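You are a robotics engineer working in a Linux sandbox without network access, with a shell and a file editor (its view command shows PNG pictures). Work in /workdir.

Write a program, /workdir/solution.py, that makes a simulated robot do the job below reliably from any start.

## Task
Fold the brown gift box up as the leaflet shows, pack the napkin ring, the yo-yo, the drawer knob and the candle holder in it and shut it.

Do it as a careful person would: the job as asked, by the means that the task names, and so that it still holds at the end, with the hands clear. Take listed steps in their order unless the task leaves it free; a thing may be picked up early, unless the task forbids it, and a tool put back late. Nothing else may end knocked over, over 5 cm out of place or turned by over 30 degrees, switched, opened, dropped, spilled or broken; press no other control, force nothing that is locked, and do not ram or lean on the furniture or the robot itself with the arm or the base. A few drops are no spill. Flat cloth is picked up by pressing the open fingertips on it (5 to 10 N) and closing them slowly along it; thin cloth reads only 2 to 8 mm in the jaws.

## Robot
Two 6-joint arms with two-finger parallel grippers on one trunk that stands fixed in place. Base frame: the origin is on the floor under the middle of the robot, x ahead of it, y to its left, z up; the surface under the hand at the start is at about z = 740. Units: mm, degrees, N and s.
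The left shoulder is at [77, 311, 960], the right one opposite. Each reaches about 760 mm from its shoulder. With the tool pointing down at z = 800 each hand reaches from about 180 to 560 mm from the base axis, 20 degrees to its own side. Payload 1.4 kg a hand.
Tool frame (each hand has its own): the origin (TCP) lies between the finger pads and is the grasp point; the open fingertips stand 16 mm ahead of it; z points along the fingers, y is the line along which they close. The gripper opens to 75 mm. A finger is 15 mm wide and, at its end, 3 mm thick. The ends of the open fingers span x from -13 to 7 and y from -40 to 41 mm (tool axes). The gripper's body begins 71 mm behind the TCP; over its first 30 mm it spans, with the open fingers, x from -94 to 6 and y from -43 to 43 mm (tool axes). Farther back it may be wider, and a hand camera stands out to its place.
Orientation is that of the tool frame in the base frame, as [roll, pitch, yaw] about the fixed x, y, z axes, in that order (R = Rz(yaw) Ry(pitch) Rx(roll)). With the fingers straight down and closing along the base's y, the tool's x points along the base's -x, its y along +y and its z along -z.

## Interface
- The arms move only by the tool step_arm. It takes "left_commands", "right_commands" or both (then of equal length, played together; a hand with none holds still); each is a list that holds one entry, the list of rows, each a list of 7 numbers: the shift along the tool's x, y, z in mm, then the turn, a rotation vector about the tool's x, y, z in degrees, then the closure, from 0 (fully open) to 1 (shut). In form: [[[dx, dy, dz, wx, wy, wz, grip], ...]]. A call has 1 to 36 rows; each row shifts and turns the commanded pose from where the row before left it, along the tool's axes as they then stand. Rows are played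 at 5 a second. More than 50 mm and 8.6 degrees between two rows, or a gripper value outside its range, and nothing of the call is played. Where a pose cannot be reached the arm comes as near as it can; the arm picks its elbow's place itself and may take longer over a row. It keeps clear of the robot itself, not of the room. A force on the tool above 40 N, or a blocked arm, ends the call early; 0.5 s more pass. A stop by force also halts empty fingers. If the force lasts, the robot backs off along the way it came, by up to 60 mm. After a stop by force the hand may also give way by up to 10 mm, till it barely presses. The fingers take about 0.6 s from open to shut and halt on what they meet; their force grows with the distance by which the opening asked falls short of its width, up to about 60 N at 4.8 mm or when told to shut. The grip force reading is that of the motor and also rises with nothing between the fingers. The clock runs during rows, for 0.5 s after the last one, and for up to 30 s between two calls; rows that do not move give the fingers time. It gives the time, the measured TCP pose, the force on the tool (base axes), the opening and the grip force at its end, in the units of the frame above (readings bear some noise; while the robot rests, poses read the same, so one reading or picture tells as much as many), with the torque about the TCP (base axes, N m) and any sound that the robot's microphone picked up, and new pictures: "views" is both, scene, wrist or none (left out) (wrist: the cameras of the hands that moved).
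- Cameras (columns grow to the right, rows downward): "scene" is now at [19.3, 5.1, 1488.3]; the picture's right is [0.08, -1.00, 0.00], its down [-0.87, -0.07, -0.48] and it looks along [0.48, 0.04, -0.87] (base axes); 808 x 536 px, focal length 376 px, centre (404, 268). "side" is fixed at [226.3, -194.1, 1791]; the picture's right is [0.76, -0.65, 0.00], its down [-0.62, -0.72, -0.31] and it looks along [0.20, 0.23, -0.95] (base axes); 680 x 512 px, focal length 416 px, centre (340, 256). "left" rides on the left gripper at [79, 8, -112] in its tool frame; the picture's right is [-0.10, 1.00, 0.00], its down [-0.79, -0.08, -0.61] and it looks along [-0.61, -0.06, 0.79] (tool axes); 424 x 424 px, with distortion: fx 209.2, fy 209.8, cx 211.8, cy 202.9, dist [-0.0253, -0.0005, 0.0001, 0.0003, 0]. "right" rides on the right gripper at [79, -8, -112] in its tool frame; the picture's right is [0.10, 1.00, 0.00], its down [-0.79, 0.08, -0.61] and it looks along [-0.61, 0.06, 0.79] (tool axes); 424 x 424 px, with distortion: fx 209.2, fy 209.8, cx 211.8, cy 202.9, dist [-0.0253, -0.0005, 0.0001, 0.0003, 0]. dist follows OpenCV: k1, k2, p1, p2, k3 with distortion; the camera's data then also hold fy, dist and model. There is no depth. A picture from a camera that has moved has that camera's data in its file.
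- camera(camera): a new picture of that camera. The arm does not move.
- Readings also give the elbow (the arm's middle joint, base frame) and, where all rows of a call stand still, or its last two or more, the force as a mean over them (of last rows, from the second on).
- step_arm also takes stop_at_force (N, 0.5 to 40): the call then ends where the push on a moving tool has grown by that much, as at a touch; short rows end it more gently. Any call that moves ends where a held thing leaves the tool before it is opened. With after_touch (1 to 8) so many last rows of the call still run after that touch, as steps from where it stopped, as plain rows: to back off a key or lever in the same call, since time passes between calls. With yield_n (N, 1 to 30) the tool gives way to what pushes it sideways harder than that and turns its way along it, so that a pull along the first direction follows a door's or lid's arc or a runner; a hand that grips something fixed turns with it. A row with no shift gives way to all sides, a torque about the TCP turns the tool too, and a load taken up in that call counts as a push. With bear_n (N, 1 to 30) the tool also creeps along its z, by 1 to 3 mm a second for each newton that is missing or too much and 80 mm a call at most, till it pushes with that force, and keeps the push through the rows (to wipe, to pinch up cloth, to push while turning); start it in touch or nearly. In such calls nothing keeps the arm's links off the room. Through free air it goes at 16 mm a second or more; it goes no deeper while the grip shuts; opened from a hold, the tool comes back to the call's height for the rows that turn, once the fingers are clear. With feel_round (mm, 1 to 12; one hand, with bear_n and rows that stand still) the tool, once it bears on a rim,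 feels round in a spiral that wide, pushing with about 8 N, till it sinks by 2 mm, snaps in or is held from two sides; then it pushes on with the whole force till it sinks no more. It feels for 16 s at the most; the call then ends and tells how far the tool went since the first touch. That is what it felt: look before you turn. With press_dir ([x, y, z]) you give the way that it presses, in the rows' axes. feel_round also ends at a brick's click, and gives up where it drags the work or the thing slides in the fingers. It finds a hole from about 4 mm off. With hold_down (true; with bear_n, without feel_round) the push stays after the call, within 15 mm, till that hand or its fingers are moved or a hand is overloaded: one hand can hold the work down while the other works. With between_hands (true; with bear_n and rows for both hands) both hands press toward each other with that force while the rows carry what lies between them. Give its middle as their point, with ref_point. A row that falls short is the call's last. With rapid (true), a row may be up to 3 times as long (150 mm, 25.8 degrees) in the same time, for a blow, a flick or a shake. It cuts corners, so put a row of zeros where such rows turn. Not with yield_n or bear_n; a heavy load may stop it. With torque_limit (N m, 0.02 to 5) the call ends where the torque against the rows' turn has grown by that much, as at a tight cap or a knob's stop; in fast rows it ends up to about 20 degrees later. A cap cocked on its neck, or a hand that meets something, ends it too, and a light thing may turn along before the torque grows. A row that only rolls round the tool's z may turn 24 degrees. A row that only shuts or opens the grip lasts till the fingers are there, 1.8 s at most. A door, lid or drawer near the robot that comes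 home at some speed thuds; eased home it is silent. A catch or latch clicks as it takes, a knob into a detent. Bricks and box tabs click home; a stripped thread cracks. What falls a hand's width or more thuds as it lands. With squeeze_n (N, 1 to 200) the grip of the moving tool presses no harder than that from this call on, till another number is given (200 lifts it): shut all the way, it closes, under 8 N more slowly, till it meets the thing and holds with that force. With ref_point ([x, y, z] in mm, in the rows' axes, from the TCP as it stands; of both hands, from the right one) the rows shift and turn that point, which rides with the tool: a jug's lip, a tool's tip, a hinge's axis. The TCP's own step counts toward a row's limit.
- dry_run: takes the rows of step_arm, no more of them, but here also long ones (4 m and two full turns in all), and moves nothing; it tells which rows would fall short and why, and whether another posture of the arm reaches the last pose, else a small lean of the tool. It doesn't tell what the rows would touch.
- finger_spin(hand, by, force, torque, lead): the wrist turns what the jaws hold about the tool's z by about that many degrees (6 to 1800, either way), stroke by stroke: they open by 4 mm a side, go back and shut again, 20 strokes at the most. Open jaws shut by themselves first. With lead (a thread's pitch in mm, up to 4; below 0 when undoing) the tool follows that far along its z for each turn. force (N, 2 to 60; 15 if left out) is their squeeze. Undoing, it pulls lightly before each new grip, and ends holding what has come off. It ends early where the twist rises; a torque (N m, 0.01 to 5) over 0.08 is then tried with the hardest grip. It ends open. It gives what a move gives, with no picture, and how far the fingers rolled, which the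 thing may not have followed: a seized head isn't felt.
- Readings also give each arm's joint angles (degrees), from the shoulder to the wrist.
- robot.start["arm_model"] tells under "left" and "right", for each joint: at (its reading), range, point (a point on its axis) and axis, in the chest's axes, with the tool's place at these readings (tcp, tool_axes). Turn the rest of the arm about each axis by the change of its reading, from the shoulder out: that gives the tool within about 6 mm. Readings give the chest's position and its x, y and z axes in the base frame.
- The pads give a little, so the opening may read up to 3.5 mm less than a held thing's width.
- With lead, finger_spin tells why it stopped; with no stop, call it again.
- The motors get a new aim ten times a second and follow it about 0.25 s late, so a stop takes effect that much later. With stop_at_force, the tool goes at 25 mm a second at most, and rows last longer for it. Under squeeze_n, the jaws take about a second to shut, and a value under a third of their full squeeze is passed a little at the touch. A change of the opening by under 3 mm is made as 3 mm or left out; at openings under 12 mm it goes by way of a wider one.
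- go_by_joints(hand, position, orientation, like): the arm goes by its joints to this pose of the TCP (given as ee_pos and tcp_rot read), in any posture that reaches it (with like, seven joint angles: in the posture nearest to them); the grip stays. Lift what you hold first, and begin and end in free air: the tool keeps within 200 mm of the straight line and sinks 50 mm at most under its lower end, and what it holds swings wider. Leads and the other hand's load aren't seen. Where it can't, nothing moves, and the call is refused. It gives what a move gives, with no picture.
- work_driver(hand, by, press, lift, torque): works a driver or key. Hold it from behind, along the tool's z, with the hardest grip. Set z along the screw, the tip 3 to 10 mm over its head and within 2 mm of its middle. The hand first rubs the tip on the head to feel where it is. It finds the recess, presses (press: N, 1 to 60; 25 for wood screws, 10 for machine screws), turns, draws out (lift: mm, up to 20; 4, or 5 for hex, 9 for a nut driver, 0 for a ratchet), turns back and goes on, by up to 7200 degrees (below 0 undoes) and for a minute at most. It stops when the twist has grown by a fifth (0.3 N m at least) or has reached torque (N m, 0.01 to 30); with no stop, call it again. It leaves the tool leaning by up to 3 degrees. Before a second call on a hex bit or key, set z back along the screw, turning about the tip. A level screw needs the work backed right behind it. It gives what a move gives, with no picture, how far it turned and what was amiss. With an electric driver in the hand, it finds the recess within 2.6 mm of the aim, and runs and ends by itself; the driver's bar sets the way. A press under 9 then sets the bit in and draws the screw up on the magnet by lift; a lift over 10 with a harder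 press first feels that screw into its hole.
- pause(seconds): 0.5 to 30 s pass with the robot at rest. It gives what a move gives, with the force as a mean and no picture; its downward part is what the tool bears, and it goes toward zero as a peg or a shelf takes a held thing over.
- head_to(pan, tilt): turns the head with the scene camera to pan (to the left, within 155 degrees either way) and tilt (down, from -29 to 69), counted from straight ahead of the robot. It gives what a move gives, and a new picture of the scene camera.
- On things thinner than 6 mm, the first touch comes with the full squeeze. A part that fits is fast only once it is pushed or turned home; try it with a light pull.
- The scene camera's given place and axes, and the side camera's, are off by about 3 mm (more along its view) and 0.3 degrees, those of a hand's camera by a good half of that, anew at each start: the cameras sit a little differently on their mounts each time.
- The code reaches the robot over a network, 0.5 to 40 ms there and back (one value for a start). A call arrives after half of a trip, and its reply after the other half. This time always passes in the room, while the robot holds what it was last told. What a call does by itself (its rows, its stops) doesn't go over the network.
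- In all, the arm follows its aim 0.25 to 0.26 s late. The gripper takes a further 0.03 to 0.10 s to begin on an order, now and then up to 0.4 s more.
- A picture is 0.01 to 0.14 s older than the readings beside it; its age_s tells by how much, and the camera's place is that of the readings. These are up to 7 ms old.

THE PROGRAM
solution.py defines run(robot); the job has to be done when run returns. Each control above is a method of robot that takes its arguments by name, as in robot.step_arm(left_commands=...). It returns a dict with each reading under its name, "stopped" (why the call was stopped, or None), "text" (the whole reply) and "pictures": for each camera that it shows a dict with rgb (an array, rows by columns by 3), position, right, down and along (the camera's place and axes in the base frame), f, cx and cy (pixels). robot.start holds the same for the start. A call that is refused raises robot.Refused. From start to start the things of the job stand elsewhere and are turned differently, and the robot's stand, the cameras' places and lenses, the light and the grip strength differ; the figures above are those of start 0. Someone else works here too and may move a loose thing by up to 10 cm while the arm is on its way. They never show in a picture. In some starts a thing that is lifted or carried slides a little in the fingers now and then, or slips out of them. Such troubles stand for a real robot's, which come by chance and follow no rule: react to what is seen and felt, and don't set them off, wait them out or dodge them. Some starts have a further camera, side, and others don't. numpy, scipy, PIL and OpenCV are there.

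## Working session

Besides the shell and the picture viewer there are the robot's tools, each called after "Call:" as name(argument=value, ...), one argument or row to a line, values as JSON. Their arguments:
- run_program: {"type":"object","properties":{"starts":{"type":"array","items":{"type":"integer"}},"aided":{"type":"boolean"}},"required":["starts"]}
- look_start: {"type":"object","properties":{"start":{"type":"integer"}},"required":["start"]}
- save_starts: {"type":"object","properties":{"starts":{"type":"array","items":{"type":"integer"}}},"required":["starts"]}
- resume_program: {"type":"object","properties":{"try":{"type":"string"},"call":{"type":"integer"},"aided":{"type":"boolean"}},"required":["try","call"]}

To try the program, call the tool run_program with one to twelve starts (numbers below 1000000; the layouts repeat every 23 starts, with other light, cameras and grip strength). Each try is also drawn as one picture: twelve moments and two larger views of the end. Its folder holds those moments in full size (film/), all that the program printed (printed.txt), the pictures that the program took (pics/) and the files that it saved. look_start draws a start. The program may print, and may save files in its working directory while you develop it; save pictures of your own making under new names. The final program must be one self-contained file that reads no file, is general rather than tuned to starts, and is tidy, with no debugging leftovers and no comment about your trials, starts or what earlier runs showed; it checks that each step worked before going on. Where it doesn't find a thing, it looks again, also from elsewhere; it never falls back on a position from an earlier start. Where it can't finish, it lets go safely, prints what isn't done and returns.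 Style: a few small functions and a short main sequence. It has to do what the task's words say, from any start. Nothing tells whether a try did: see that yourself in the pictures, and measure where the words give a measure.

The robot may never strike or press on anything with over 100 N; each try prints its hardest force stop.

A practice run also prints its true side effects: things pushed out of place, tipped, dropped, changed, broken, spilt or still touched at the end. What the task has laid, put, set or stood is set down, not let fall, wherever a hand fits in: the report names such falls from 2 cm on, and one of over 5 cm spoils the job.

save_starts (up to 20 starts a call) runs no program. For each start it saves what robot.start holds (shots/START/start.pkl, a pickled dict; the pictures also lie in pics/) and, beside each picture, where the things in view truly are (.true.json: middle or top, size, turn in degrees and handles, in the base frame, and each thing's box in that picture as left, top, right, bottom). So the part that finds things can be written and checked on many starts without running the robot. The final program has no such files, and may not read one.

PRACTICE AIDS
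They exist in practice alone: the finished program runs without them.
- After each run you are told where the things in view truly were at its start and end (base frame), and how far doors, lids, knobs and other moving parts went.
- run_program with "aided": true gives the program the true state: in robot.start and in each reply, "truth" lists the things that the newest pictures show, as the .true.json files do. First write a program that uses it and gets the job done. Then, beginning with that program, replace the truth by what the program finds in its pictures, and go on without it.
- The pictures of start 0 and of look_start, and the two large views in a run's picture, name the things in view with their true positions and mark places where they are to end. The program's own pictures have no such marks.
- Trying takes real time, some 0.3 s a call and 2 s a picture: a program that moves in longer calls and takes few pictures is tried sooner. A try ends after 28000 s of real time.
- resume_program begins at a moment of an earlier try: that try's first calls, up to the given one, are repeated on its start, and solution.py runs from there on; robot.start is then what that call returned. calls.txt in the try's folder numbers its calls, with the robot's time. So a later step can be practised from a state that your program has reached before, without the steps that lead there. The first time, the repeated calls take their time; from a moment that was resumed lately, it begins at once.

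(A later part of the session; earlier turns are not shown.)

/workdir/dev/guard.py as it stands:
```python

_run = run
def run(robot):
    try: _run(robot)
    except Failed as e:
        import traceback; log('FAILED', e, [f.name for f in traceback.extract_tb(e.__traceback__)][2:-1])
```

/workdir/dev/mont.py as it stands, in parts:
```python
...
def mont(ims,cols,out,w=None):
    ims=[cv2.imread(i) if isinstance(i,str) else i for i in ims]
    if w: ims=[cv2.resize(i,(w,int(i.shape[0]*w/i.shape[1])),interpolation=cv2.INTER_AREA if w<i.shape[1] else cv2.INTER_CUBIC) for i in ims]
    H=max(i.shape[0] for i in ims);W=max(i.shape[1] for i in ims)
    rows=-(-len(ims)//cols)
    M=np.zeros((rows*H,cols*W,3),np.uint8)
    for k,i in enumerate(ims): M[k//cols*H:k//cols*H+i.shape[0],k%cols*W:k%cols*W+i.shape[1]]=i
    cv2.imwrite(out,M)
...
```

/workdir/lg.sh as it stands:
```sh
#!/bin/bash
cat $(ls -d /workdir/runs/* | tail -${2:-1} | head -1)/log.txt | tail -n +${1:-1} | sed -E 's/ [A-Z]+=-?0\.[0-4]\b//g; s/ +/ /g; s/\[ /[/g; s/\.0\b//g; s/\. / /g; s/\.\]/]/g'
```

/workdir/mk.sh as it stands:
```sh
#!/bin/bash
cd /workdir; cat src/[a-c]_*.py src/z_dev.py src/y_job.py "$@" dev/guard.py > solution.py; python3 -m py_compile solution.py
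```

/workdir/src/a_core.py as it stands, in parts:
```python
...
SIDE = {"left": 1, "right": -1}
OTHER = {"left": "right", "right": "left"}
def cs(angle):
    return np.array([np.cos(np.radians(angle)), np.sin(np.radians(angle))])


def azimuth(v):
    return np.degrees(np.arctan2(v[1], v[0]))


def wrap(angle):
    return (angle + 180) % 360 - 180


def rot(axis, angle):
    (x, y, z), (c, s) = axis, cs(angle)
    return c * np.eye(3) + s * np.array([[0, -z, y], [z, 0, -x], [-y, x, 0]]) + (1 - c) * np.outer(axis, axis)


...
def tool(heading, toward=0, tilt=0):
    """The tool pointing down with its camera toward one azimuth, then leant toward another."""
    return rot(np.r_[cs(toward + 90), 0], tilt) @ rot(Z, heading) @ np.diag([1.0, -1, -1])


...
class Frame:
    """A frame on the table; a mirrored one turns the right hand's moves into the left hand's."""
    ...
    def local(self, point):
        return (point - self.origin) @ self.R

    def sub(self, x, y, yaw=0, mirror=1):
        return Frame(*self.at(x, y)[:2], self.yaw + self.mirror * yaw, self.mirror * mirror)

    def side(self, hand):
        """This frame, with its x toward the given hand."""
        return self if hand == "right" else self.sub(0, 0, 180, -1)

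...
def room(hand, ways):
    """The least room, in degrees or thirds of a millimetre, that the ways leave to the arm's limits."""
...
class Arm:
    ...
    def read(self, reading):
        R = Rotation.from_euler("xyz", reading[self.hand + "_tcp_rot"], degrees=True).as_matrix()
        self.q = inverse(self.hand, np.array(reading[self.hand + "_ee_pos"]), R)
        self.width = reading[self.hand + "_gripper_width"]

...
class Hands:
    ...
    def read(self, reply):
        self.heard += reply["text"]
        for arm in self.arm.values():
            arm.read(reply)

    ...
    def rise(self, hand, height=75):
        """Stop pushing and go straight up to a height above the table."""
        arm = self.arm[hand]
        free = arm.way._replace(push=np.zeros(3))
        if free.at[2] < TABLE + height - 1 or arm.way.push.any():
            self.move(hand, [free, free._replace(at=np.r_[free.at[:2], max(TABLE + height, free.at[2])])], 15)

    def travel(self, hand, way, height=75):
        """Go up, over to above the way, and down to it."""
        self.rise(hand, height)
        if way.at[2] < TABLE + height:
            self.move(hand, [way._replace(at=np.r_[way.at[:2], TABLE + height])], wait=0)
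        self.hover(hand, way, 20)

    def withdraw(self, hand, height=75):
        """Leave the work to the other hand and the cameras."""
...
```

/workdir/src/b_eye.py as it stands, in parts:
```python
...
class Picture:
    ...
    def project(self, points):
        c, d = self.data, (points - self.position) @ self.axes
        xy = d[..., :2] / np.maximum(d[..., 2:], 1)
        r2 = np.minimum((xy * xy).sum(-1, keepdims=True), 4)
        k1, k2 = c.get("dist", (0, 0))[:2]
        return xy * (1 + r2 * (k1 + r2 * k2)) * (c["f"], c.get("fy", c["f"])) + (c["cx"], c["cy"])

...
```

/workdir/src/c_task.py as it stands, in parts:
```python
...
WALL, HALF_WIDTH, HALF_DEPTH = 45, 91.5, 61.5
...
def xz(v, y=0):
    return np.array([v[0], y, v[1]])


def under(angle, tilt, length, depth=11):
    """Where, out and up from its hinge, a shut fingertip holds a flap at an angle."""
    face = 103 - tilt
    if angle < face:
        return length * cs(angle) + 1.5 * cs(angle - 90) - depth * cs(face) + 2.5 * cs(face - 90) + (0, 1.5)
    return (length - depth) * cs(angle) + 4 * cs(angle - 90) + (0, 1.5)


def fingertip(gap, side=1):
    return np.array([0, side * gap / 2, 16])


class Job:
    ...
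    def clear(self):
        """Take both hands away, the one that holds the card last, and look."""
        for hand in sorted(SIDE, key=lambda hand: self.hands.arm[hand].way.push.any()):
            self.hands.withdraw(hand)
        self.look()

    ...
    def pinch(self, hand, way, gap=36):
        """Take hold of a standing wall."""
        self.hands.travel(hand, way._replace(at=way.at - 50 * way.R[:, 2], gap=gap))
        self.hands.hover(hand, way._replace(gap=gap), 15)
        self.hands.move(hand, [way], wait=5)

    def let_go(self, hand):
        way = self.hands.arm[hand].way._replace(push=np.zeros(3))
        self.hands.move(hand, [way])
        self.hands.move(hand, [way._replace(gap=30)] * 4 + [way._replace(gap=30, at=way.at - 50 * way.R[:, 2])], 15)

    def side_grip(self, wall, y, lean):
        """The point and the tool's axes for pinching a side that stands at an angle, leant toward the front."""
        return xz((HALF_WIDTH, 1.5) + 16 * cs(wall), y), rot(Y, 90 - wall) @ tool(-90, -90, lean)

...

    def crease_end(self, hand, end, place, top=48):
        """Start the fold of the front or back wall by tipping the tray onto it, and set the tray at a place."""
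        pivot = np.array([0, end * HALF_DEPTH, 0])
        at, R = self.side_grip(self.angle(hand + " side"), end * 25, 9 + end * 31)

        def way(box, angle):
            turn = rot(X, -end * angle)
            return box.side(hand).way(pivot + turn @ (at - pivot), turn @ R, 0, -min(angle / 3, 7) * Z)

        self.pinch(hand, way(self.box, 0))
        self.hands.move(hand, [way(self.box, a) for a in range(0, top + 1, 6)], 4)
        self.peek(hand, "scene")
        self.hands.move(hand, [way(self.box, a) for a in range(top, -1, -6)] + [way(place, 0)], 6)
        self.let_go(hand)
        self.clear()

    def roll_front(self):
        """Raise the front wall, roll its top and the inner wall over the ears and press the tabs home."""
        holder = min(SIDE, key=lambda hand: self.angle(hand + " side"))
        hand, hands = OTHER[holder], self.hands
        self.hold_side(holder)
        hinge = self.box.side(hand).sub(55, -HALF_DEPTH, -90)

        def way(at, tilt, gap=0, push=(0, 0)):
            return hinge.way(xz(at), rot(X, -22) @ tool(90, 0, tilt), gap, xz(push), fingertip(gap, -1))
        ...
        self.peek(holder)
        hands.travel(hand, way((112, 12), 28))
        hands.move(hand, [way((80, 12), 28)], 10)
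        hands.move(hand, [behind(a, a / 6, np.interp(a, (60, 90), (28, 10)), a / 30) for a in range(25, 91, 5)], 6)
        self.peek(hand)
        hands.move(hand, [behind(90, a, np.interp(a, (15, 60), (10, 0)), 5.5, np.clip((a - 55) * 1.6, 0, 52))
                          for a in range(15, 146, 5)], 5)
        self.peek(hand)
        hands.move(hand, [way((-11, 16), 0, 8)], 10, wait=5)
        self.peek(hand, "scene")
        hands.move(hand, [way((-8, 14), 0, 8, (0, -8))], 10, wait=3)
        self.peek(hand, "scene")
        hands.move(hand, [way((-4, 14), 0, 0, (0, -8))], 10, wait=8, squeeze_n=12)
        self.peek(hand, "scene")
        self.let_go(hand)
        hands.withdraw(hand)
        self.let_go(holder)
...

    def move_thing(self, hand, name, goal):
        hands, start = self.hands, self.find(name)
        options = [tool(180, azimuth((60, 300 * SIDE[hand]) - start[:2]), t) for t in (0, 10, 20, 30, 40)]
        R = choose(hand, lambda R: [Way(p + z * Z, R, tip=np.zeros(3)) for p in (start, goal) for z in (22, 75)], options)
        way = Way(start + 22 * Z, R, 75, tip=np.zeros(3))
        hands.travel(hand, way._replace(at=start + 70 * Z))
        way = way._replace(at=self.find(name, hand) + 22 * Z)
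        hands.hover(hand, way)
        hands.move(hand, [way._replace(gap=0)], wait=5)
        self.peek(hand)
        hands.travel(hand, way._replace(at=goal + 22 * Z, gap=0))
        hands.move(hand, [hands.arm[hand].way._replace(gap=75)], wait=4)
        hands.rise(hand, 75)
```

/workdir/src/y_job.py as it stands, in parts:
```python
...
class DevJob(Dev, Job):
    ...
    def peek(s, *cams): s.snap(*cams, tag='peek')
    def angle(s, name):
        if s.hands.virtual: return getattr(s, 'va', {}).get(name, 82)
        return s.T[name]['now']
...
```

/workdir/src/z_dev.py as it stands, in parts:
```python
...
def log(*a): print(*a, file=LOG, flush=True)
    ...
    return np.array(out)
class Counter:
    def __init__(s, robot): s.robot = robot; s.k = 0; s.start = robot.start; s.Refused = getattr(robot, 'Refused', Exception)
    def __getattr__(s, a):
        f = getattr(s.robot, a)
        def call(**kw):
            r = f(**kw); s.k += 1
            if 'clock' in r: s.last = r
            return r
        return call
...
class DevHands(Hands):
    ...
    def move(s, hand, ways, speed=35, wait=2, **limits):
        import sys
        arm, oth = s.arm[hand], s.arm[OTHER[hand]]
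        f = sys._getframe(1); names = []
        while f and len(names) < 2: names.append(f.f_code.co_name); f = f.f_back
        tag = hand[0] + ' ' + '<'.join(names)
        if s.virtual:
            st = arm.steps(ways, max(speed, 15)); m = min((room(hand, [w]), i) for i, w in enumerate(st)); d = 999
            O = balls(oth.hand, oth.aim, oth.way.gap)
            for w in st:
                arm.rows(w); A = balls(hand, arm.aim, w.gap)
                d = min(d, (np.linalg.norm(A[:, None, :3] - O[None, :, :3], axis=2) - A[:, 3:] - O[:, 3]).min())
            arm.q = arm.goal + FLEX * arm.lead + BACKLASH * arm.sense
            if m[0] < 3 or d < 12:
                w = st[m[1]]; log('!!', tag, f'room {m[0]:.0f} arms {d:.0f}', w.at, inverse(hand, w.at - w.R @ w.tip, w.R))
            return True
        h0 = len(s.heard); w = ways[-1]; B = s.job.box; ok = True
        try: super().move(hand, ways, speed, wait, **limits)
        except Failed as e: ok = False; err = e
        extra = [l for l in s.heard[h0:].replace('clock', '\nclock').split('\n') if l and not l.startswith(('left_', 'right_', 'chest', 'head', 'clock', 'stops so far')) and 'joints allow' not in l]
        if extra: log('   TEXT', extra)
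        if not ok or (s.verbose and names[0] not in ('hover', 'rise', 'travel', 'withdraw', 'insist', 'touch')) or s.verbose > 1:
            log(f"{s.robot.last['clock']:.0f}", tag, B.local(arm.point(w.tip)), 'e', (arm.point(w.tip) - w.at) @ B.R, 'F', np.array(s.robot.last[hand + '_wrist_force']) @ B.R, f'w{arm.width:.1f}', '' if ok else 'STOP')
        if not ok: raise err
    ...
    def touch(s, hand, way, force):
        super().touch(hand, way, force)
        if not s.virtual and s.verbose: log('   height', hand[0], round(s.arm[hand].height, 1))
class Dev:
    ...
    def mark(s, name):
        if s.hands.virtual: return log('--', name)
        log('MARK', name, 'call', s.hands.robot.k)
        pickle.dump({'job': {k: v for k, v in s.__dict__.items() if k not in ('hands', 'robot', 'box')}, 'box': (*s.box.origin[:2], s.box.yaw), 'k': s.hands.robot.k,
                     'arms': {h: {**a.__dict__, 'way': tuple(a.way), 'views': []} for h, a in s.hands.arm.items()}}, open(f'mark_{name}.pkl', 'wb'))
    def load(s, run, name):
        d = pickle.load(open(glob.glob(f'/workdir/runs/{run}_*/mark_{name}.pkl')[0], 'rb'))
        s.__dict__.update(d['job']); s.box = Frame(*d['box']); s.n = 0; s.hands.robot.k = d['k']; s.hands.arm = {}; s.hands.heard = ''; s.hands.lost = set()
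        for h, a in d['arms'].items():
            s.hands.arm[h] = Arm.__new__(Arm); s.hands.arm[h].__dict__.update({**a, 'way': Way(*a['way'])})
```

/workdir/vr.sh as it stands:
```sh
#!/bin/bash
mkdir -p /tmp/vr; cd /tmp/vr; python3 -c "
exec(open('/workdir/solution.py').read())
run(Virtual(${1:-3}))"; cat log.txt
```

View /workdir/v/m.png

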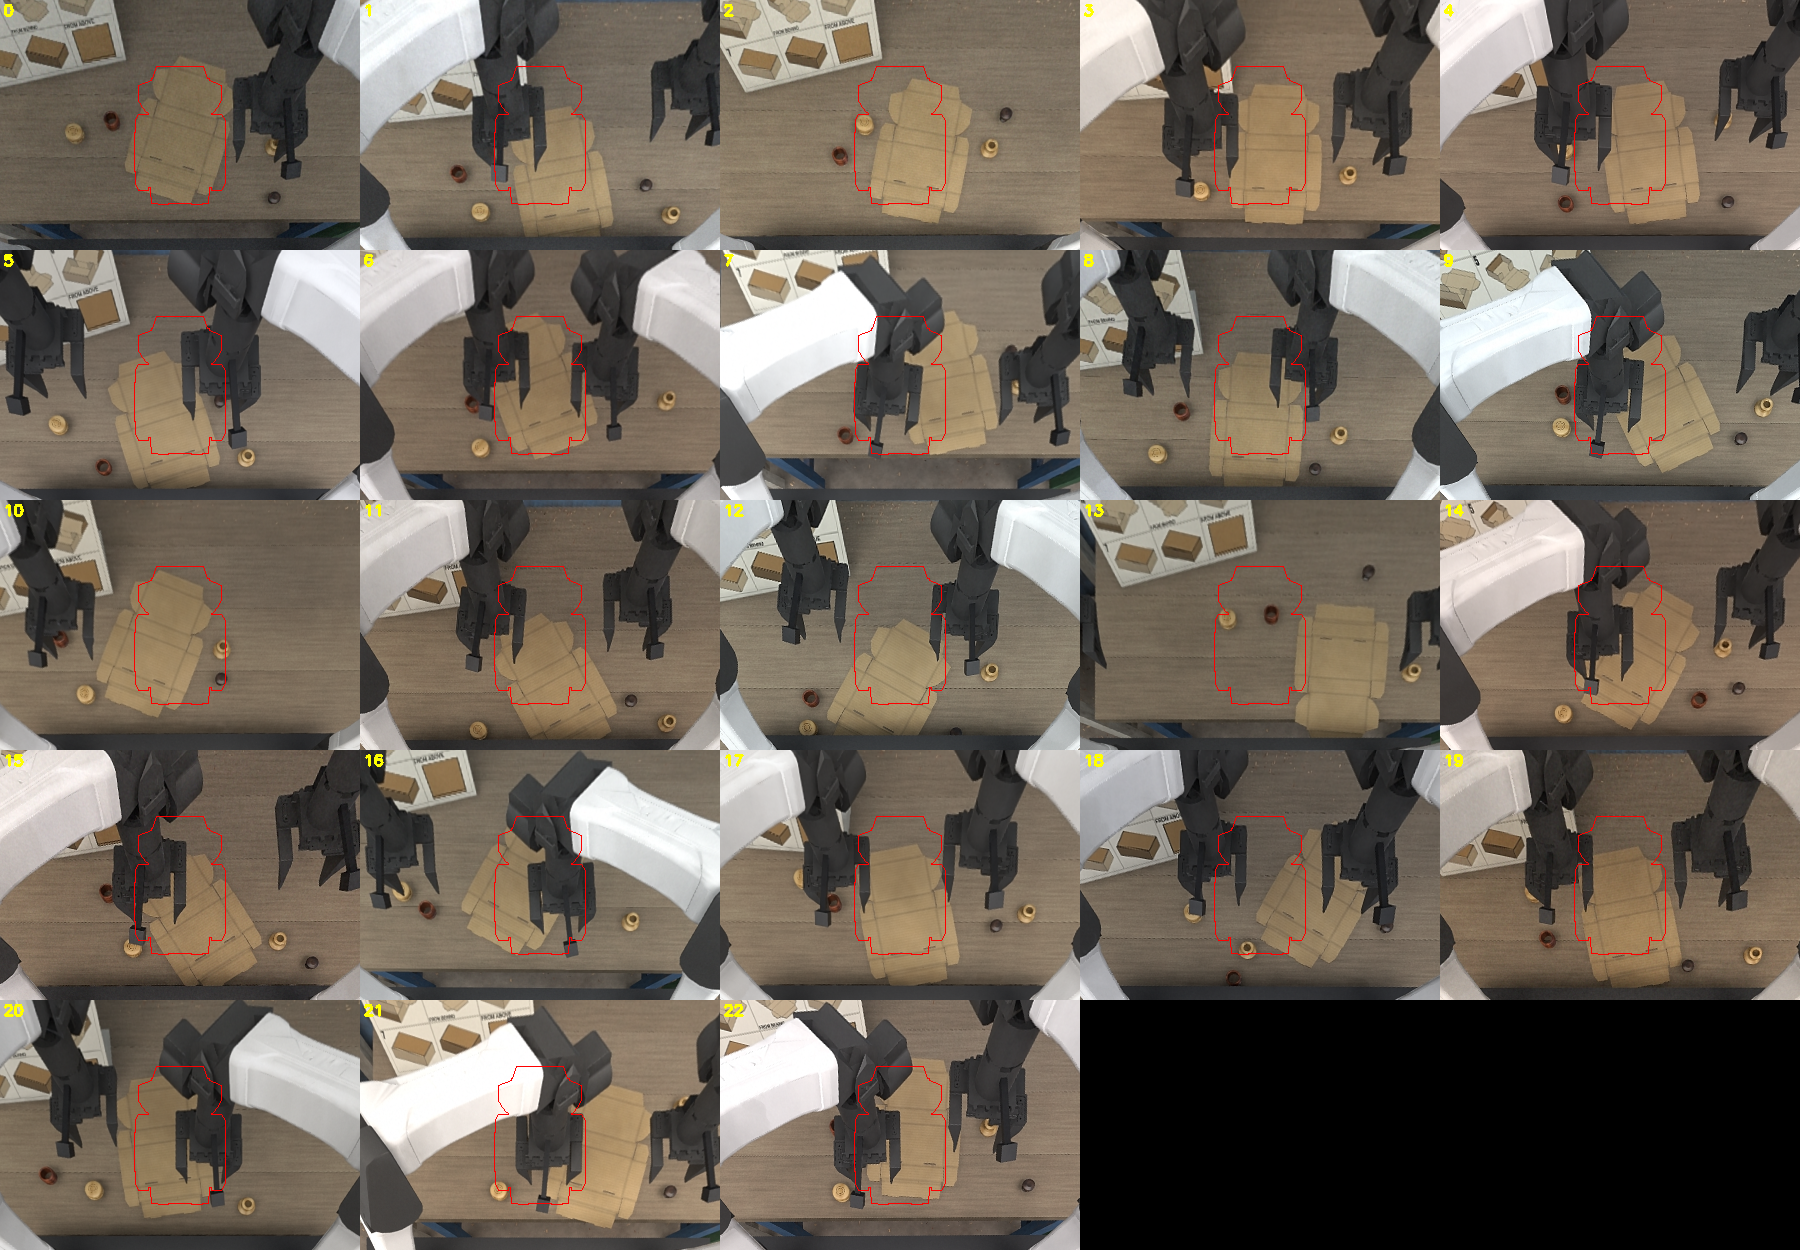

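```bash
cd /workdir; python3 - <<'E'
import pickle,glob,numpy as np,cv2,sys
exec(open('src/a_core.py').read()); exec(open('src/b_eye.py').read())
r=pickle.load(open('runs/054_start3/snap005_scene.pkl','rb'))
t=r['truth']; t=t['things'] if isinstance(t,dict) else t
print([x for x in t if 'leaf' in x['name']])
sys.path.insert(0,'dev'); from mont import mont
ims=[]
for n in (1,3,9,21):
    s=pickle.load(open(f'shots/{n}/start.pkl','rb')); print(n,list(s['pictures']))
    for c in ('side','left'):
        if c in s['pictures']: im=s['pictures'][c]['rgb'][...,::-1].copy(); ims.append(cv2.resize(im,(560,424)))
ims.append(cv2.resize(r['pictures']['scene']['rgb'][20:260,130:450,::-1],(560,424)))
mont(ims,3,'v/m.png')
E
```

```text
[{'name': 'box leaflet', 'centre': [724.0, 320.0, 873.0], 'size': [420.0, 193.0, 265.0], 'yaw': -81.0, 'tilt': 0, 'foot_top_z': [740.0, 1005.0]}]
1 ['scene', 'right', 'left', 'side']
3 ['scene', 'right', 'left', 'side']
9 ['scene', 'right', 'left', 'side']
21 ['scene', 'right', 'left', 'side']
```

View /workdir/v/m.png

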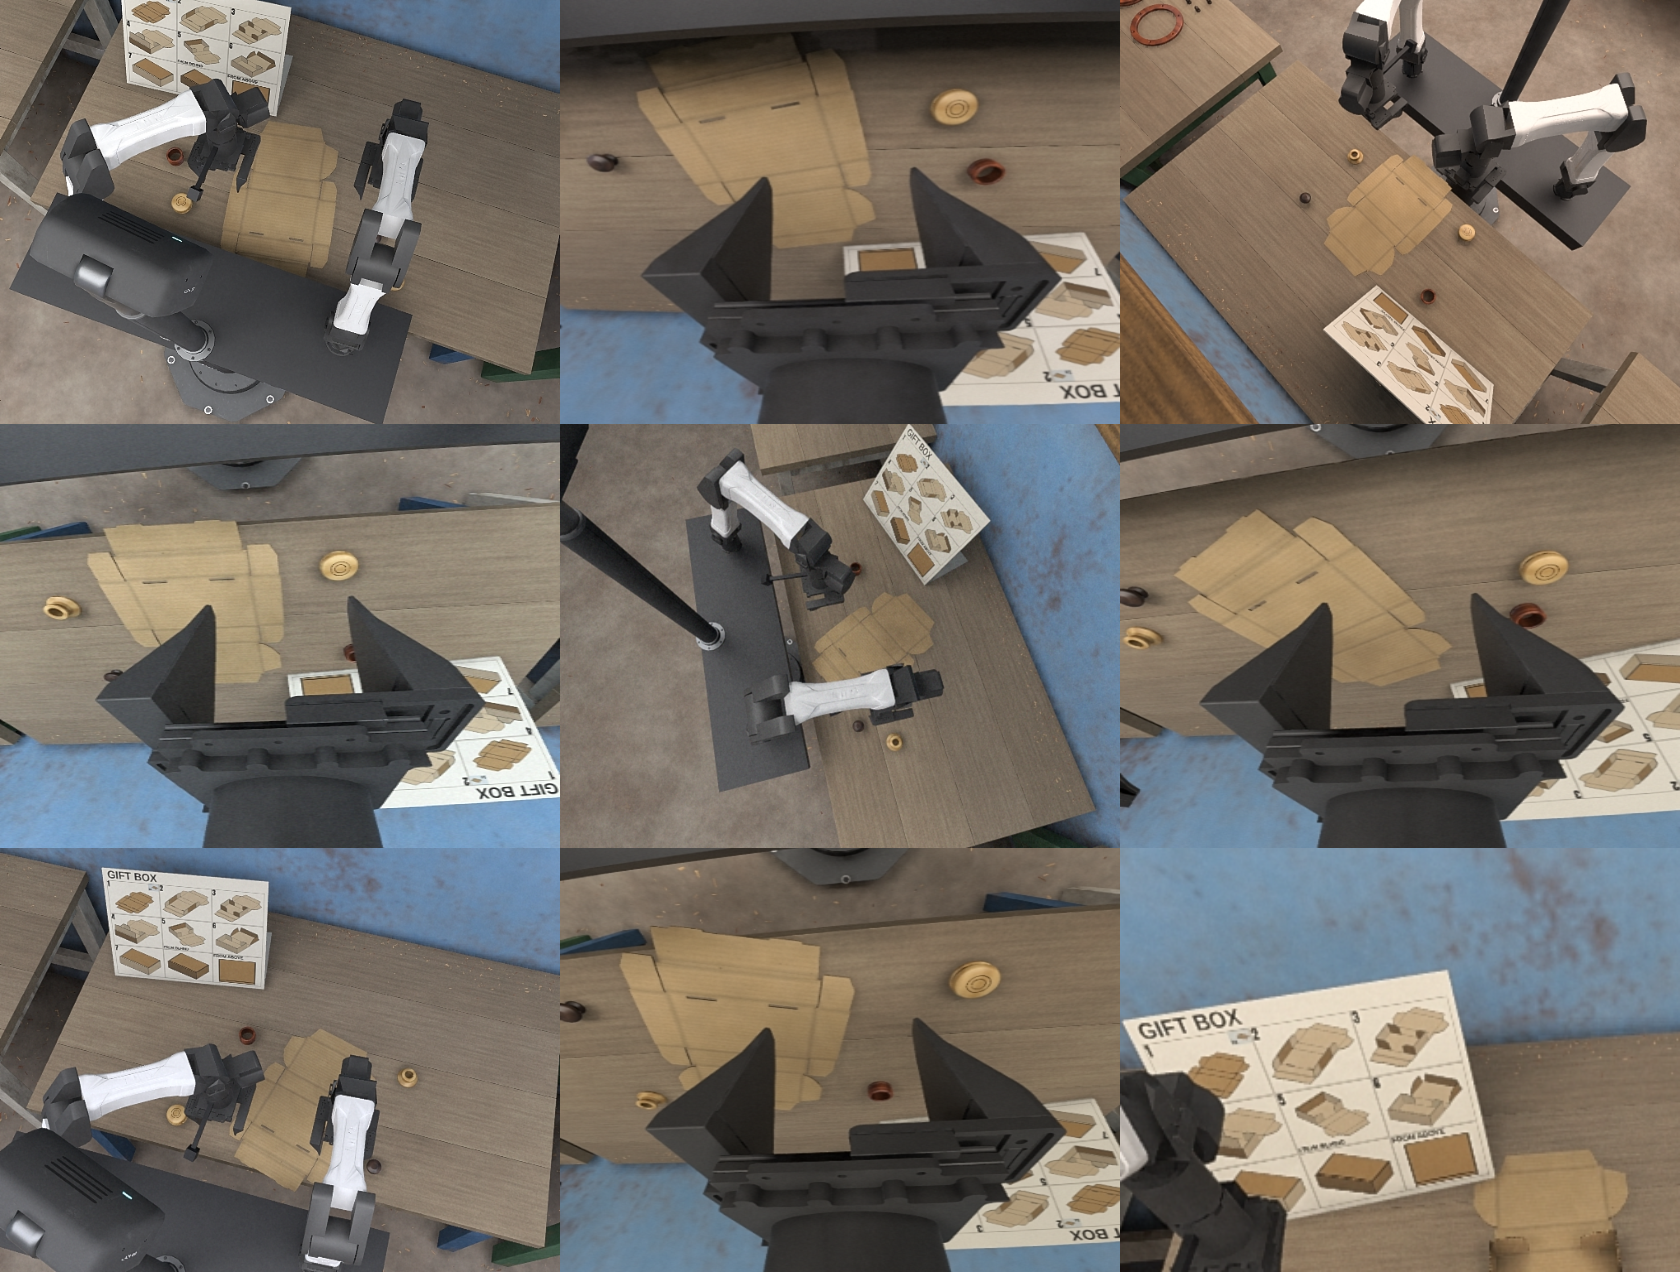

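```bash
cd /workdir; cat > dev/leaf.py <<'E'
import pickle,numpy as np,cv2
exec(open('src/a_core.py').read()); exec(open('src/b_eye.py').read())
def ground(P,uv):
    c=P.data; d=P.axes@np.r_[(np.array(uv)-(c['cx'],c['cy']))/c['f'],1]; return P.position+d*(740-P.position[2])/d[2]
def board(p,step=3):
    u,v=np.meshgrid(np.arange(0,-420,-step)[::-1],np.arange(0,1,step/325)[::-1]); f=Frame(*p)
    return f.origin+np.stack([u,v*188,v*265],-1)@f.R.T
def rect(P,p,step=3):
    return cv2.remap(P.g,(P.project(board(p,step))-.5).astype('f4'),None,1,borderValue=0)
def pic(s,c):
    P=Picture(s['pictures'][c]); g=P.data['rgb'].astype('f4').mean(2); P.g=cv2.GaussianBlur(g,(0,0),1.5)-cv2.GaussianBlur(g,(0,0),6); P.g/=np.sqrt(cv2.GaussianBlur(P.g**2,(0,0),10))+3; return P
S=[pickle.load(open(f'shots/{n}/start.pkl','rb')) for n in range(23)]
P=pic(S[0],'scene'); a,b=ground(P,(201,186)),ground(P,(366,170)); p0=(b[0],b[1],azimuth(b-a)); T=rect(P,p0,8)
from scipy.optimize import minimize
out={}
for n,s in enumerate(S):
    Ps=[pic(s,c) for c in ('scene','side') if c in s['pictures']]
    f=lambda p,Ps=Ps: -sum((rect(P,p,8)*T).mean() for P in Ps)
    G=sorted((f((x,y,w),Ps[:1]),x,y,w) for x in range(540,800,14) for y in range(-20,240,14) for w in range(-90,-69,4))
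    r=min((minimize(f,g[1:],method='Nelder-Mead',options=dict(initial_simplex=np.array(g[1:])+np.eye(4,3)*[8,8,2])) for g in G[:4]),key=lambda r:r.fun)
    out[n]=r.x; print(n,r.x.round(),round(r.fun/len(Ps),2),end=' | ')
pickle.dump(out,open('dev/leaf.pkl','wb'))
E
python3 dev/leaf.py
```

```text
0 [719. 159. -78.] -0.56 | 1 [568.  30. -85.] -0.28 | 2 [717.  47. -77.] -0.48 | 3 [614.  77. -86.] -0.2 | 4 [631. 108. -77.] -0.29 | 5 [680. 142. -72.] -0.27 | 6 [740.  96. -72.] -0.36 | 7 [779.  24. -80.] -0.45 | 8 [586. 171. -83.] -0.23 | 9 [675.  48. -75.] -0.34 | 10 [609. 197. -79.] -0.32 | 11 [595. 103. -83.] -0.26 | 12 [665. 138. -80.] -0.25 | 13 [747.   4. -76.] -0.5 | 14 [684.  64. -75.] -0.32 | 15 [610. 114. -81.] -0.17 | 16 [761. 186. -76.] -0.27 | 17 [579. 158. -94.] -0.24 | 18 [597. 124. -76.] -0.26 | 19 [586. 113. -81.] -0.32 | 20 [602. 195. -86.] -0.26 | 21 [730.   4. -82.] -0.47 | 22 [719.  83. -80.] -0.31 | 
```

```bash
cd /workdir; python3 - <<'E'
s=open('src/c_task.py').read()
a=s.index('        hands.move(hand, [way((-11, 16), 0, 8)], 10, wait=5)'); b=s.index('    def move_thing(')
s=s[:a]+'''        hands.move(hand, [way((-7, 17), 0, 0, (0, -6))], 10, wait=8)
        hands.move(hand, [way((-4, 17), 0, 0, (0, -6))], wait=5, squeeze_n=14)
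        self.peek(hand)
        self.let_go(holder)
        seat = self.box.side(holder).way((60, -56, 48), tool(-90, -20, 25))
        hands.travel(holder, seat._replace(at=seat.at + 15 * Z))
        hands.move(holder, [seat._replace(push=-12 * Z)], 5)
        self.peek(hand)
        self.let_go(hand)
        self.clear()

    def carry(self, hand, place):
        """Take the tray by a side and slide it to a place."""
        grip, start = self.side_grip(self.angle(hand + " side"), 0, 9), self.box
        self.pinch(hand, start.side(hand).way(*grip))
        shift, turn = (place.origin - start.origin)[:2], wrap(place.yaw - start.yaw)
        stages = [Frame(*(start.origin[:2] + u * shift), start.yaw + u * turn) for u in np.linspace(0.1, 1, 10)]
        self.hands.move(hand, [stage.side(hand).way(*grip, 0, -2 * Z) for stage in stages], 10)
        self.let_go(hand)
        self.clear()

    def fold_flap(self, hand, hinge, press):
        """Fold a flap of the raised lid right over: the lid is pressed down till the flap lands on a finger."""
        def way(at, push=(0, 0)):
            return hinge.way(xz(at), tool(-90, 0, 40), 0, xz(push))

        def arc(angles, force):
            return [way(under(a, 40, 37), force(a) * cs(a + 90)) for a in angles]

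        hands = self.hands
        hands.travel(hand, way((62, 12)), 100)
        hands.move(hand, [way((50, 6)), way((25, 6))], 10)
        self.peek(hand)
        hands.travel(OTHER[hand], press._replace(at=press.at + 70 * Z), 100)
        hands.move(OTHER[hand], [press._replace(push=-4 * Z)], 6, wait=0)
        hands.touch(OTHER[hand], press, 16)
        self.peek(hand)
        hands.move(hand, arc(range(35, 121, 5), lambda a: min(a / 25, 4.5)), 5)
        self.peek(hand)
        hands.move(hand, arc(range(125, 181, 5), lambda a: np.interp(a, (120, 180), (4.5, 9))), 5)
        self.peek(hand)
        hands.move(hand, arc(range(180, 70, -10), lambda a: max(a - 130, 0) / 8) + [way((37, 55))], 8)
        hands.withdraw(hand, 100)
        hands.rise(OTHER[hand], 100)
        self.clear()

    def fold_wing(self, hand):
        press = self.box.side(OTHER[hand]).way((10, 160, 3), tool(-90, 0, 25))
        self.fold_flap(hand, self.box.side(hand).sub(87, 168), press)

    def fold_lid_flap(self):
        press = self.box.way((0, 150, 3), tool(0, -90, 20))
        self.fold_flap("right", self.box.sub(0, 220, 90), press)

'''+s[b:]
s=s.replace("self.hands.move(hand, [way._replace(gap=30)] * 4 + [way._replace(gap=30, at=way.at - 50 * way.R[:, 2])], 15)",
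"self.hands.move(hand, [way._replace(gap=30)] * 4 + [way._replace(gap=30, at=way.at - 50 * way.R[:, 2])], 15,\n                        squeeze_n=200)")
s=s.replace("def crease_end(self, hand, end, place, top=48):","def crease_end(self, hand, end, top=48):").replace(", and set the tray at a place.",".")
s=s.replace("for a in range(top, -1, -6)] + [way(place, 0)], 6)","for a in range(top, -1, -6)], 6)")
open('src/c_task.py','w').write(s)
s=open('src/z_dev.py').read()
s=s.replace("""            if m[0] < 3 or d < 12:
                w = st[m[1]]; log('!!', tag, f'room {m[0]:.0f} arms {d:.0f}',""","""            s.worst = np.minimum(getattr(s, 'worst', 99), (m[0], d, lf))
            if m[0] < 3 or d < 12 or lf < 10:
                w = st[m[1]]; log('!!', tag, f'room {m[0]:.0f} arms {d:.0f} leaf {lf:.0f}',""")
s=s.replace("d = 999\n","d = lf = 999\n")
s=s.replace("            arm.q = arm.goal +","                lf = min(lf, leaflet(A))\n            arm.q = arm.goal +")
s=s.replace("class Counter","""LEAF = Frame(565, 25, -85)
def leaflet(A):
    L = LEAF.local(A[:, :3]); return (np.hypot(np.maximum(L[:, 0], 0), np.maximum(np.maximum(L[:, 2] * .578 - L[:, 1] * .816, 0), L[:, 2] - 265)) - A[:, 3]).min()
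class Counter""")
open('src/z_dev.py','w').write(s)
E
cat > dev/f2.py <<'E'
def run(robot):
    j = DevJob(robot); H = j.hands; V = H.virtual
    if V: j.box = Frame(450,8,-90); j.va = {'left side':90,'right side':90}; j.clear()
    else: j.load('054','front')
    def carry(h,*p):
        j.carry(h,Frame(*p))
        if V: j.box = Frame(*p)
    carry('right',335,-50,-100)
    j.crease_end('right',1); j.mark('backcrease')
    j.fold_wing('right'); j.mark('wing1')
    j.crease_end('right',1)
    j.fold_wing('left'); j.mark('wings')
    carry('left',370,40,-180)
    j.crease_end('left',1); j.mark('poseB')
    j.fold_lid_flap(); j.mark('flap')
E
./mk.sh dev/f2.py; ./vr.sh
```

```text
!! r travel<pinch room 0 arms 325 leaf 281 [ 312. -139.  815.] [ 46.   2. 145.   7. 122.  49.]
!! r hover<hover room -5 arms 326 leaf 272 [ 312. -139.  796.] [ 46.   6. 147.   2. 122.  49.]
!! r hover<hover room -4 arms 327 leaf 227 [ 320. -140.  786.] [ 44.   9. 147.  -2. 122.  47.]
!! r let_go<crease_end room -5 arms 328 leaf 238 [ 312. -139.  796.] [ 46.   6. 147.   2. 122.  49.]
!! r rise<withdraw room -5 arms 322 leaf 277 [ 312. -139.  796.] [ 46.   6. 147.   2. 122.  49.]
-- backcrease
!! l travel<fold_flap room -8 arms 126 leaf 73 [482. -37. 845.] [30. 76. 14. 82. 68. 22.]
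!! l hover<hover room -8 arms 114 leaf 58 [494. -68. 826.] [31. 79. 14. 77. 67. 23.]
!! l hover<hover room -8 arms 114 leaf 58 [494. -68. 813.] [31. 80. 14. 76. 67. 23.]
!! l fold_flap<fold_wing room -8 arms 104 leaf 12 [494. -68. 799.] [31. 82. 14. 75. 67. 23.]
!! l touch<touch room -8 arms 101 leaf -12 [494. -68. 742.] [31. 88. 14. 69. 67. 23.]
!! l rise<fold_flap room -8 arms 209 leaf -10 [494. -68. 743.] [31. 88. 14. 69. 67. 23.]
!! l withdraw<clear room -8 arms 236 leaf 81 [482. -37. 845.] [30. 76. 14. 82. 68. 22.]
-- wing1
!! r travel<pinch room 0 arms 322 leaf 281 [ 312. -139.  815.] [ 46.   2. 145.   7. 122.  49.]
!! r hover<hover room -5 arms 322 leaf 272 [ 312. -139.  796.] [ 46.   6. 147.   2. 122.  49.]
!! r hover<hover room -4 arms 324 leaf 227 [ 320. -140.  786.] [ 44.   9. 147.  -2. 122.  47.]
!! r let_go<crease_end room -5 arms 324 leaf 238 [ 312. -139.  796.] [ 46.   6. 147.   2. 122.  49.]
!! r rise<withdraw room -5 arms 318 leaf 277 [ 312. -139.  796.] [ 46.   6. 147.   2. 122.  49.]
!! l travel<fold_flap room -8 arms 356 leaf 10 [526.  68. 840.] [13. 80. 14. 84. 50.  4.]
!! l hover<hover room -8 arms 360 leaf -33 [526.  68. 822.] [13. 82. 14. 82. 50.  4.]
!! l hover<hover room -8 arms 381 leaf -33 [526.  68. 752.] [13. 89. 14. 74. 50.  4.]
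!! l fold_flap<fold_wing room -8 arms 353 leaf -33 [524.  56. 746.] [14. 90. 14. 72. 50.  6.]
!! l fold_flap<fold_wing room -8 arms 60 leaf -12 [519.  26. 760.] [18. 89. 14. 71. 50. 10.]
!! l fold_flap<fold_wing room -8 arms 62 leaf -25 [514.  -5. 765.] [21. 88. 14. 69. 51. 14.]
!! l fold_flap<fold_wing room -8 arms 70 leaf -22 [511. -19. 746.] [22. 90. 14. 66. 51. 16.]
!! l rise<withdraw room -8 arms 134 leaf -8 [522.  43. 795.] [16. 85. 14. 77. 50.  8.]
-- wings
!! l crease_end<run room -8 arms 152 leaf 68 [462.  -6. 777.] [ 42.  82.  14.  85.  91. -48.]
!! l crease_end<run room -8 arms 152 leaf 75 [462. -10. 779.] [ 43.  83.  14.  89.  96. -46.]
-- poseB
-- flap
```

```bash
cd /workdir; python3 - <<'E'
s=open('src/c_task.py').read()
a=s.index('    def crease_end(self'); b=s.index('    def roll_front(self)')
s=s[:a]+'''    def by_a_side(self, plan, leans):
        """Pinch a side with whichever hand and lean reach best, and go along plan(side, lean)."""
        def reach(option):
            ways = plan(*option[1:])
            return min(room(option[0], [backed(ways[0], 50), *ways]), 12)

        hand, *grip = max([(hand, side, lean) for lean in leans for side in SIDE for hand in (side, OTHER[side])], key=reach)
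        ways = plan(*grip)
        self.pinch(hand, ways[0])
        self.hands.move(hand, ways, 6)
        self.let_go(hand)
        self.clear()

    def crease_end(self, end):
        """Start the fold of the front or back wall by tipping the tray onto it."""
        pivot = np.array([0, end * HALF_DEPTH, 0])

        def plan(side, lean):
            at, R = self.side_grip(self.angle(side + " side"), end * 25, lean)
            return [self.box.side(side).way(pivot + rot(X, -end * a) @ (at - pivot), rot(X, -end * a) @ R, 0,
                                            -min(a / 3, 7) * Z) for a in (*range(0, 48, 6), *range(48, -1, -6))]

        self.by_a_side(plan, (40, 30, 20, 10) if end > 0 else (-22, -10, 0))

    def carry(self, place):
        """Slide the tray to a place."""
        start = self.box
        shift, turn = (place.origin - start.origin)[:2], wrap(place.yaw - start.yaw)

        def plan(side, lean):
            grip = self.side_grip(self.angle(side + " side"), 0, lean)
            return [Frame(*(start.origin[:2] + u * shift), start.yaw + u * turn).side(side).way(*grip, 0, -2 * (u > 0) * Z)
                    for u in np.linspace(0, 1, 9)]

        self.by_a_side(plan, (9, 20, 0, -10))

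'''+s[b:]
a=s.index('    def carry(self, hand'); b=s.index('    def fold_flap(self')
s=s[:a]+s[b:]
s=s.replace('''def fingertip(''','''def backed(way, distance):
    return way._replace(at=way.at - distance * way.R[:, 2])


def fingertip(''')
s=s.replace("def fold_flap(self, hand, hinge, press):","def fold_flap(self, hand, hinge, press, lean):").replace("return hinge.way(xz(at), tool(-90, 0, 40), 0, xz(push))","return hinge.way(xz(at), rot(Y, 40) @ tool(-90, -90, lean), 0, xz(push))")
s=s.replace("way((10, 160, 3), tool(-90, 0, 25))\n        self.fold_flap(hand, self.box.side(hand).sub(87, 168), press)","way((10, 155, 3), tool(-80, -35, 28))\n        self.fold_flap(hand, self.box.side(hand).sub(87, 168), press, 18)")
s=s.replace('self.box.sub(0, 220, 90), press)','self.box.sub(0, 220, 90), press, 0)')
s=s.replace('''    def move_thing(''','''    def shut(self):
        """Raise the back wall and the lid, guide the flap in behind the front wall and press the lid home."""
        hands, hinge, front = self.hands, self.box.sub(0, HALF_DEPTH, 90), self.box.sub(0, -HALF_DEPTH, -90)

        def behind(wall, lid, force, tilt=40):
            at = WALL * cs(wall) + under(wall + lid, tilt, 113.5, 20)
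            return hinge.way(xz(at), tool(-90, 0, tilt), 0, xz(force * cs(wall + lid + 90)))

        def guide(at, push=(0, 0)):
            return front.way(xz(at), tool(0, 0, 45), 0, xz(push))

        hands.travel("left", guide((4, 62)), 100)
        hands.move("left", [guide((0, 50)), guide((0, 50), (-6, -18))], 5)
        hands.travel("right", hinge.way((185, 0, 20), tool(-90, 0, 40)), 130)
        hands.move("right", [hinge.way((135, 0, 20), tool(-90, 0, 40))], 10)
        self.peek("left")
        hands.move("right", [behind(a, a / 5, 1.5) for a in range(20, 91, 5)], 10)
        self.peek("left", "right")
        hands.move("right", [behind(90, a, 2.5) for a in range(20, 51, 5)], 8)
        self.peek("left", "right")
        hands.move("left", [guide((0, 50)), guide((0, 58)), guide((-14, 56))], 5)
        hands.move("right", [behind(90, a, 3) for a in range(55, 76, 5)], 5)
        self.peek("left", "right")
        hands.move("right", [behind(90, 80, 5)], 5)
        self.peek("left", "right")
        hands.move("left", [guide((25, 85))], 10)
        hands.withdraw("left")
        hands.move("right", [behind(90, 90, 6, 30)], 5)
        self.peek("right", "scene")
        hands.move("right", [behind(90, 90, 18, 20)], 5)
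        self.peek("right", "scene")
        hands.rise("right", 130)
        self.clear()

    def move_thing(''')
open('src/c_task.py','w').write(s)
E
cat > dev/f2.py <<'E'
def run(robot):
    j = DevJob(robot); H = j.hands; V = H.virtual
    if V: j.box = Frame(450,8,-90); j.va = {'left side':90,'right side':90}; j.clear()
    else: j.load('054','front')
    def carry(*p):
        j.carry(Frame(*p))
        if V: j.box = Frame(*p)
    carry(315,-40,-95)
    j.crease_end(1); j.mark('backcrease')
    j.fold_wing('right'); j.mark('wing1')
    j.crease_end(1)
    j.fold_wing('left'); j.mark('wings')
    if not V: return
    carry(370,40,-180)
    j.crease_end(1); j.mark('poseB')
    j.fold_lid_flap(); j.mark('flap')
    j.crease_end(1); j.shut()
E
./mk.sh dev/f2.py; ./vr.sh
```

```text
-- backcrease
-- wing1
!! l fold_flap<fold_wing room 54 arms 362 leaf 6 [494.  82. 746.] [13. 50. 97.  5. 56. 23.]
-- wings
-- poseB
-- flap
!! r shut<run room 40 arms 0 leaf 136 [370.  68. 815.] [35. 41. 97. 17. 58. 43.]
```

Call:
resume_program(
  try="054_start3",
  call=266,
  aided=true,
)

```text
start 3: the program ran to its end; ended at 645 s after 78 calls; force stops 0; side effects: none; picture: runs/055_start3/film.png
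truly, at the start (base frame, mm): brown gift box middle [391.0, -45.0, 741.0], turned -92.0 degrees; napkin ring middle [543.0, 216.0, 754.0], turned -150.0 degrees; brown gift box inside top [393.0, -45.0, 743.0], turned -92.0 degrees; yo-yo middle [321.0, 174.0, 754.0], turned -76.0 degrees; drawer knob middle [587.0, -268.0, 753.0], turned -73.0 degrees; candle holder middle [376.0, -261.0, 753.0], turned 103.0 degrees; brown gift box left front ear middle [308.0, 71.0, 741.0], turned to -0.0 degrees (shut 90.0, open 0.0); brown gift box right front ear middle [301.0, -157.0, 741.0], turned to -0.0 degrees (shut 90.0, open 0.0); brown gift box inner wall middle [256.0, -42.0, 741.0], turned to -0.0 degrees (shut 90.0, open 0.0); brown gift box left side middle [394.0, 69.0, 741.0], turned to 0.0 degrees (shut 90.0, open 0.0); brown gift box wall top middle [281.0, -42.0, 741.0], turned to -0.0 degrees (shut 90.0, open 0.0); brown gift box right side middle [388.0, -159.0, 741.0], turned to 0.0 degrees (shut 90.0, open 0.0); brown gift box front wall middle [307.0, -43.0, 741.0], turned to -0.0 degrees (shut 90.0, open 0.0); brown gift box right back ear middle [472.0, -161.0, 741.0], turned to 0.0 degrees (shut 90.0, open 0.0); brown gift box left back ear middle [478.0, 66.0, 741.0], turned to 0.0 degrees (shut 90.0, open 0.0); brown gift box back wall middle [476.0, -48.0, 741.0], turned to -0.0 degrees (shut 90.0, open 0.0)
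truly, at the end (base frame, mm): brown gift box middle [303.0, -51.0, 741.0], turned -94.0 degrees; napkin ring middle [450.0, 347.0, 754.0], turned -145.0 degrees; brown gift box inside top [305.0, -51.0, 743.0], turned -94.0 degrees; yo-yo middle [337.0, 344.0, 754.0], turned -77.0 degrees; drawer knob middle [461.0, -379.0, 753.0], turned -77.0 degrees; candle holder middle [322.0, -382.0, 753.0], turned 104.0 degrees; brown gift box right side middle [297.0, -142.0, 764.0], turned to 91.6 degrees (shut 90.0, open 0.0); brown gift box right lid wing middle [455.0, -159.0, 781.0], turned to 55.6 degrees (shut 90.0, open 0.0); brown gift box right back ear middle [357.0, -120.0, 763.0], turned to 90.2 degrees (shut 90.0, open 0.0); brown gift box wall top middle [245.0, -47.0, 787.0], turned to 80.6 degrees (shut 90.0, open 0.0); brown gift box back wall middle [387.0, -57.0, 747.0], turned to 14.7 degrees (shut 90.0, open 0.0); brown gift box inner wall middle [249.0, -47.0, 765.0], turned to 98.3 degrees (shut 90.0, open 0.0); brown gift box left side middle [310.0, 41.0, 764.0], turned to 88.9 degrees (shut 90.0, open 0.0); brown gift box front wall middle [242.0, -47.0, 764.0], turned to 89.4 degrees (shut 90.0, open 0.0); brown gift box lid middle [463.0, -62.0, 767.0], turned to -0.0 degrees (shut 90.0, open 0.0); brown gift box lid flap middle [535.0, -68.0, 786.0], turned to 0.1 degrees (shut 90.0, open 0.0)
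truly, parts that move: brown gift box left front ear turns from 90 (shut) to 0 (open) degrees: -0 at the start, -0 to -0 on the way, -0 at the end; brown gift box right front ear turns from 90 (shut) to 0 (open) degrees: -0 at the start, -0 to -0 on the way, -0 at the end; brown gift box inner wall turns from 90 (shut) to 0 (open) degrees: -0 at the start, -0 to 101.6 on the way, 98.3 at the end; brown gift box left side turns from 90 (shut) to 0 (open) degrees: 0 at the start, 0 to 89 on the way, 88.9 at the end; brown gift box wall top turns from 90 (shut) to 0 (open) degrees: -0 at the start, -0 to 80.6 on the way, 80.6 at the end; brown gift box right side turns from 90 (shut) to 0 (open) degrees: 0 at the start, 0 to 91.7 on the way, 91.6 at the end; brown gift box front wall turns from 90 (shut) to 0 (open) degrees: -0 at the start, -0 to 89.5 on the way, 89.4 at the end; brown gift box right back ear turns from 90 (shut) to 0 (open) degrees: 0 at the start, 0 to 91 on the way, 90.2 at the end
```

```bash
cd /workdir; ./lg.sh | grep -v "let_go\|pinch<"
```

```text
506 l by_a_side<carry [-44 -124 19] e [-1 3 1] F [1 4 2] w2.8 
 #0 [320, -46, 741] -94 0 FW=89 IW=98 LBE=85 LS=89 RBE=91 RS=90 WT=81
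531 r by_a_side<crease_end [94 21 17] e [2 -4 -0] F [-1 2 -2] w2.1 
 #1 [316, -47, 741] -94 0 BW=16 FW=89 IW=98 LBE=86 LS=89 RBE=90 RS=92 WT=81
MARK backcrease call 290
546 r fold_flap<fold_wing [114 163 4] e [2 -5 -2] F [-0 1 1] w0 
 #2 peek [313, -41, 741] -92 0 BW=16 IW=98 LBE=86 RBE=90 RS=92 WT=81
554 l fold_flap<fold_wing [-13 145 6] e [-3 -10 3] F [-2 -0 8] w0 
 height l -3.2
 #3 peek [313, -40, 756] -93 14 BW=14 IW=98 LBE=86 LS=89 RBE=90 RLW=19 RS=92
561 r fold_flap<fold_wing [85 166 20] e [7 -2 -6] F [6 -3 3] w0 
 #4 peek [313, -40, 756] -93 14 BW=14 IW=98 LBE=86 LS=89 RBE=90 RLW=98 RS=92
564 r fold_flap<fold_wing [85 166 0] e [24 -2 -5] F [11 -5 17] w0 
 #5 peek [313, -40, 756] -93 14 BW=14 IW=98 LBE=86 LS=89 RBE=90 RLW=70 RS=92
569 r fold_flap<fold_wing [124 167 53] e [-0 -1 -2] F [-1 -0 -1] w0 
 #6 [312, -40, 741] -93 0 BW=14 FW=89 IW=98 LBE=86 LS=89 RBE=90 RLW=56 RS=92 WT=81
MARK wing1 call 311
596 r by_a_side<crease_end [94 21 16] e [3 -4 -1] F [-1 2 -1] w2.1 
 #7 [310, -43, 741] -93 0 BW=16 FW=89 IW=98 LS=89 RBE=90 RLW=56 RS=92 WT=81
611 l fold_flap<fold_wing [-113 166 6] e [-1 -2 -0] F [-1 -3 2] w0 
 #8 peek [306, -50, 741] -95 0 BW=16 IW=98 LBE=86 LS=89 RBE=90 RLW=56 RS=92
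619 r fold_flap<fold_wing [14 144 3] e [4 -11 0] F [1 -0 8] w0 
 height r 3.7
 #9 peek [306, -51, 757] -94 15 BW=15 IW=98 LBE=86 LLW=18 LS=89 RBE=90 RLW=56 RS=92
626 l fold_flap<fold_wing [-83 168 23] e [-6 -0 -3] F [-5 -2 2] w0 
 #10 peek [306, -51, 757] -94 15 BW=15 IW=98 LBE=86 LLW=100 LS=89 RBE=90 RLW=56 RS=92
630 l fold_flap<fold_wing [-63 167 5] e [-2 -1 -1] F [-4 -4 11] w0 
 #11 peek [306, -51, 757] -94 15 BW=15 IW=98 LBE=86 LLW=172 LS=89 RBE=90 RLW=56 RS=92
634 l fold_flap<fold_wing [-123 166 50] e [1 -2 -5] F [2 4 -1] w0 
 #12 [303, -51, 741] -94 0 BW=15 FW=89 IW=98 LS=89 RBE=90 RLW=56 RS=92 WT=81
MARK wings call 344
```

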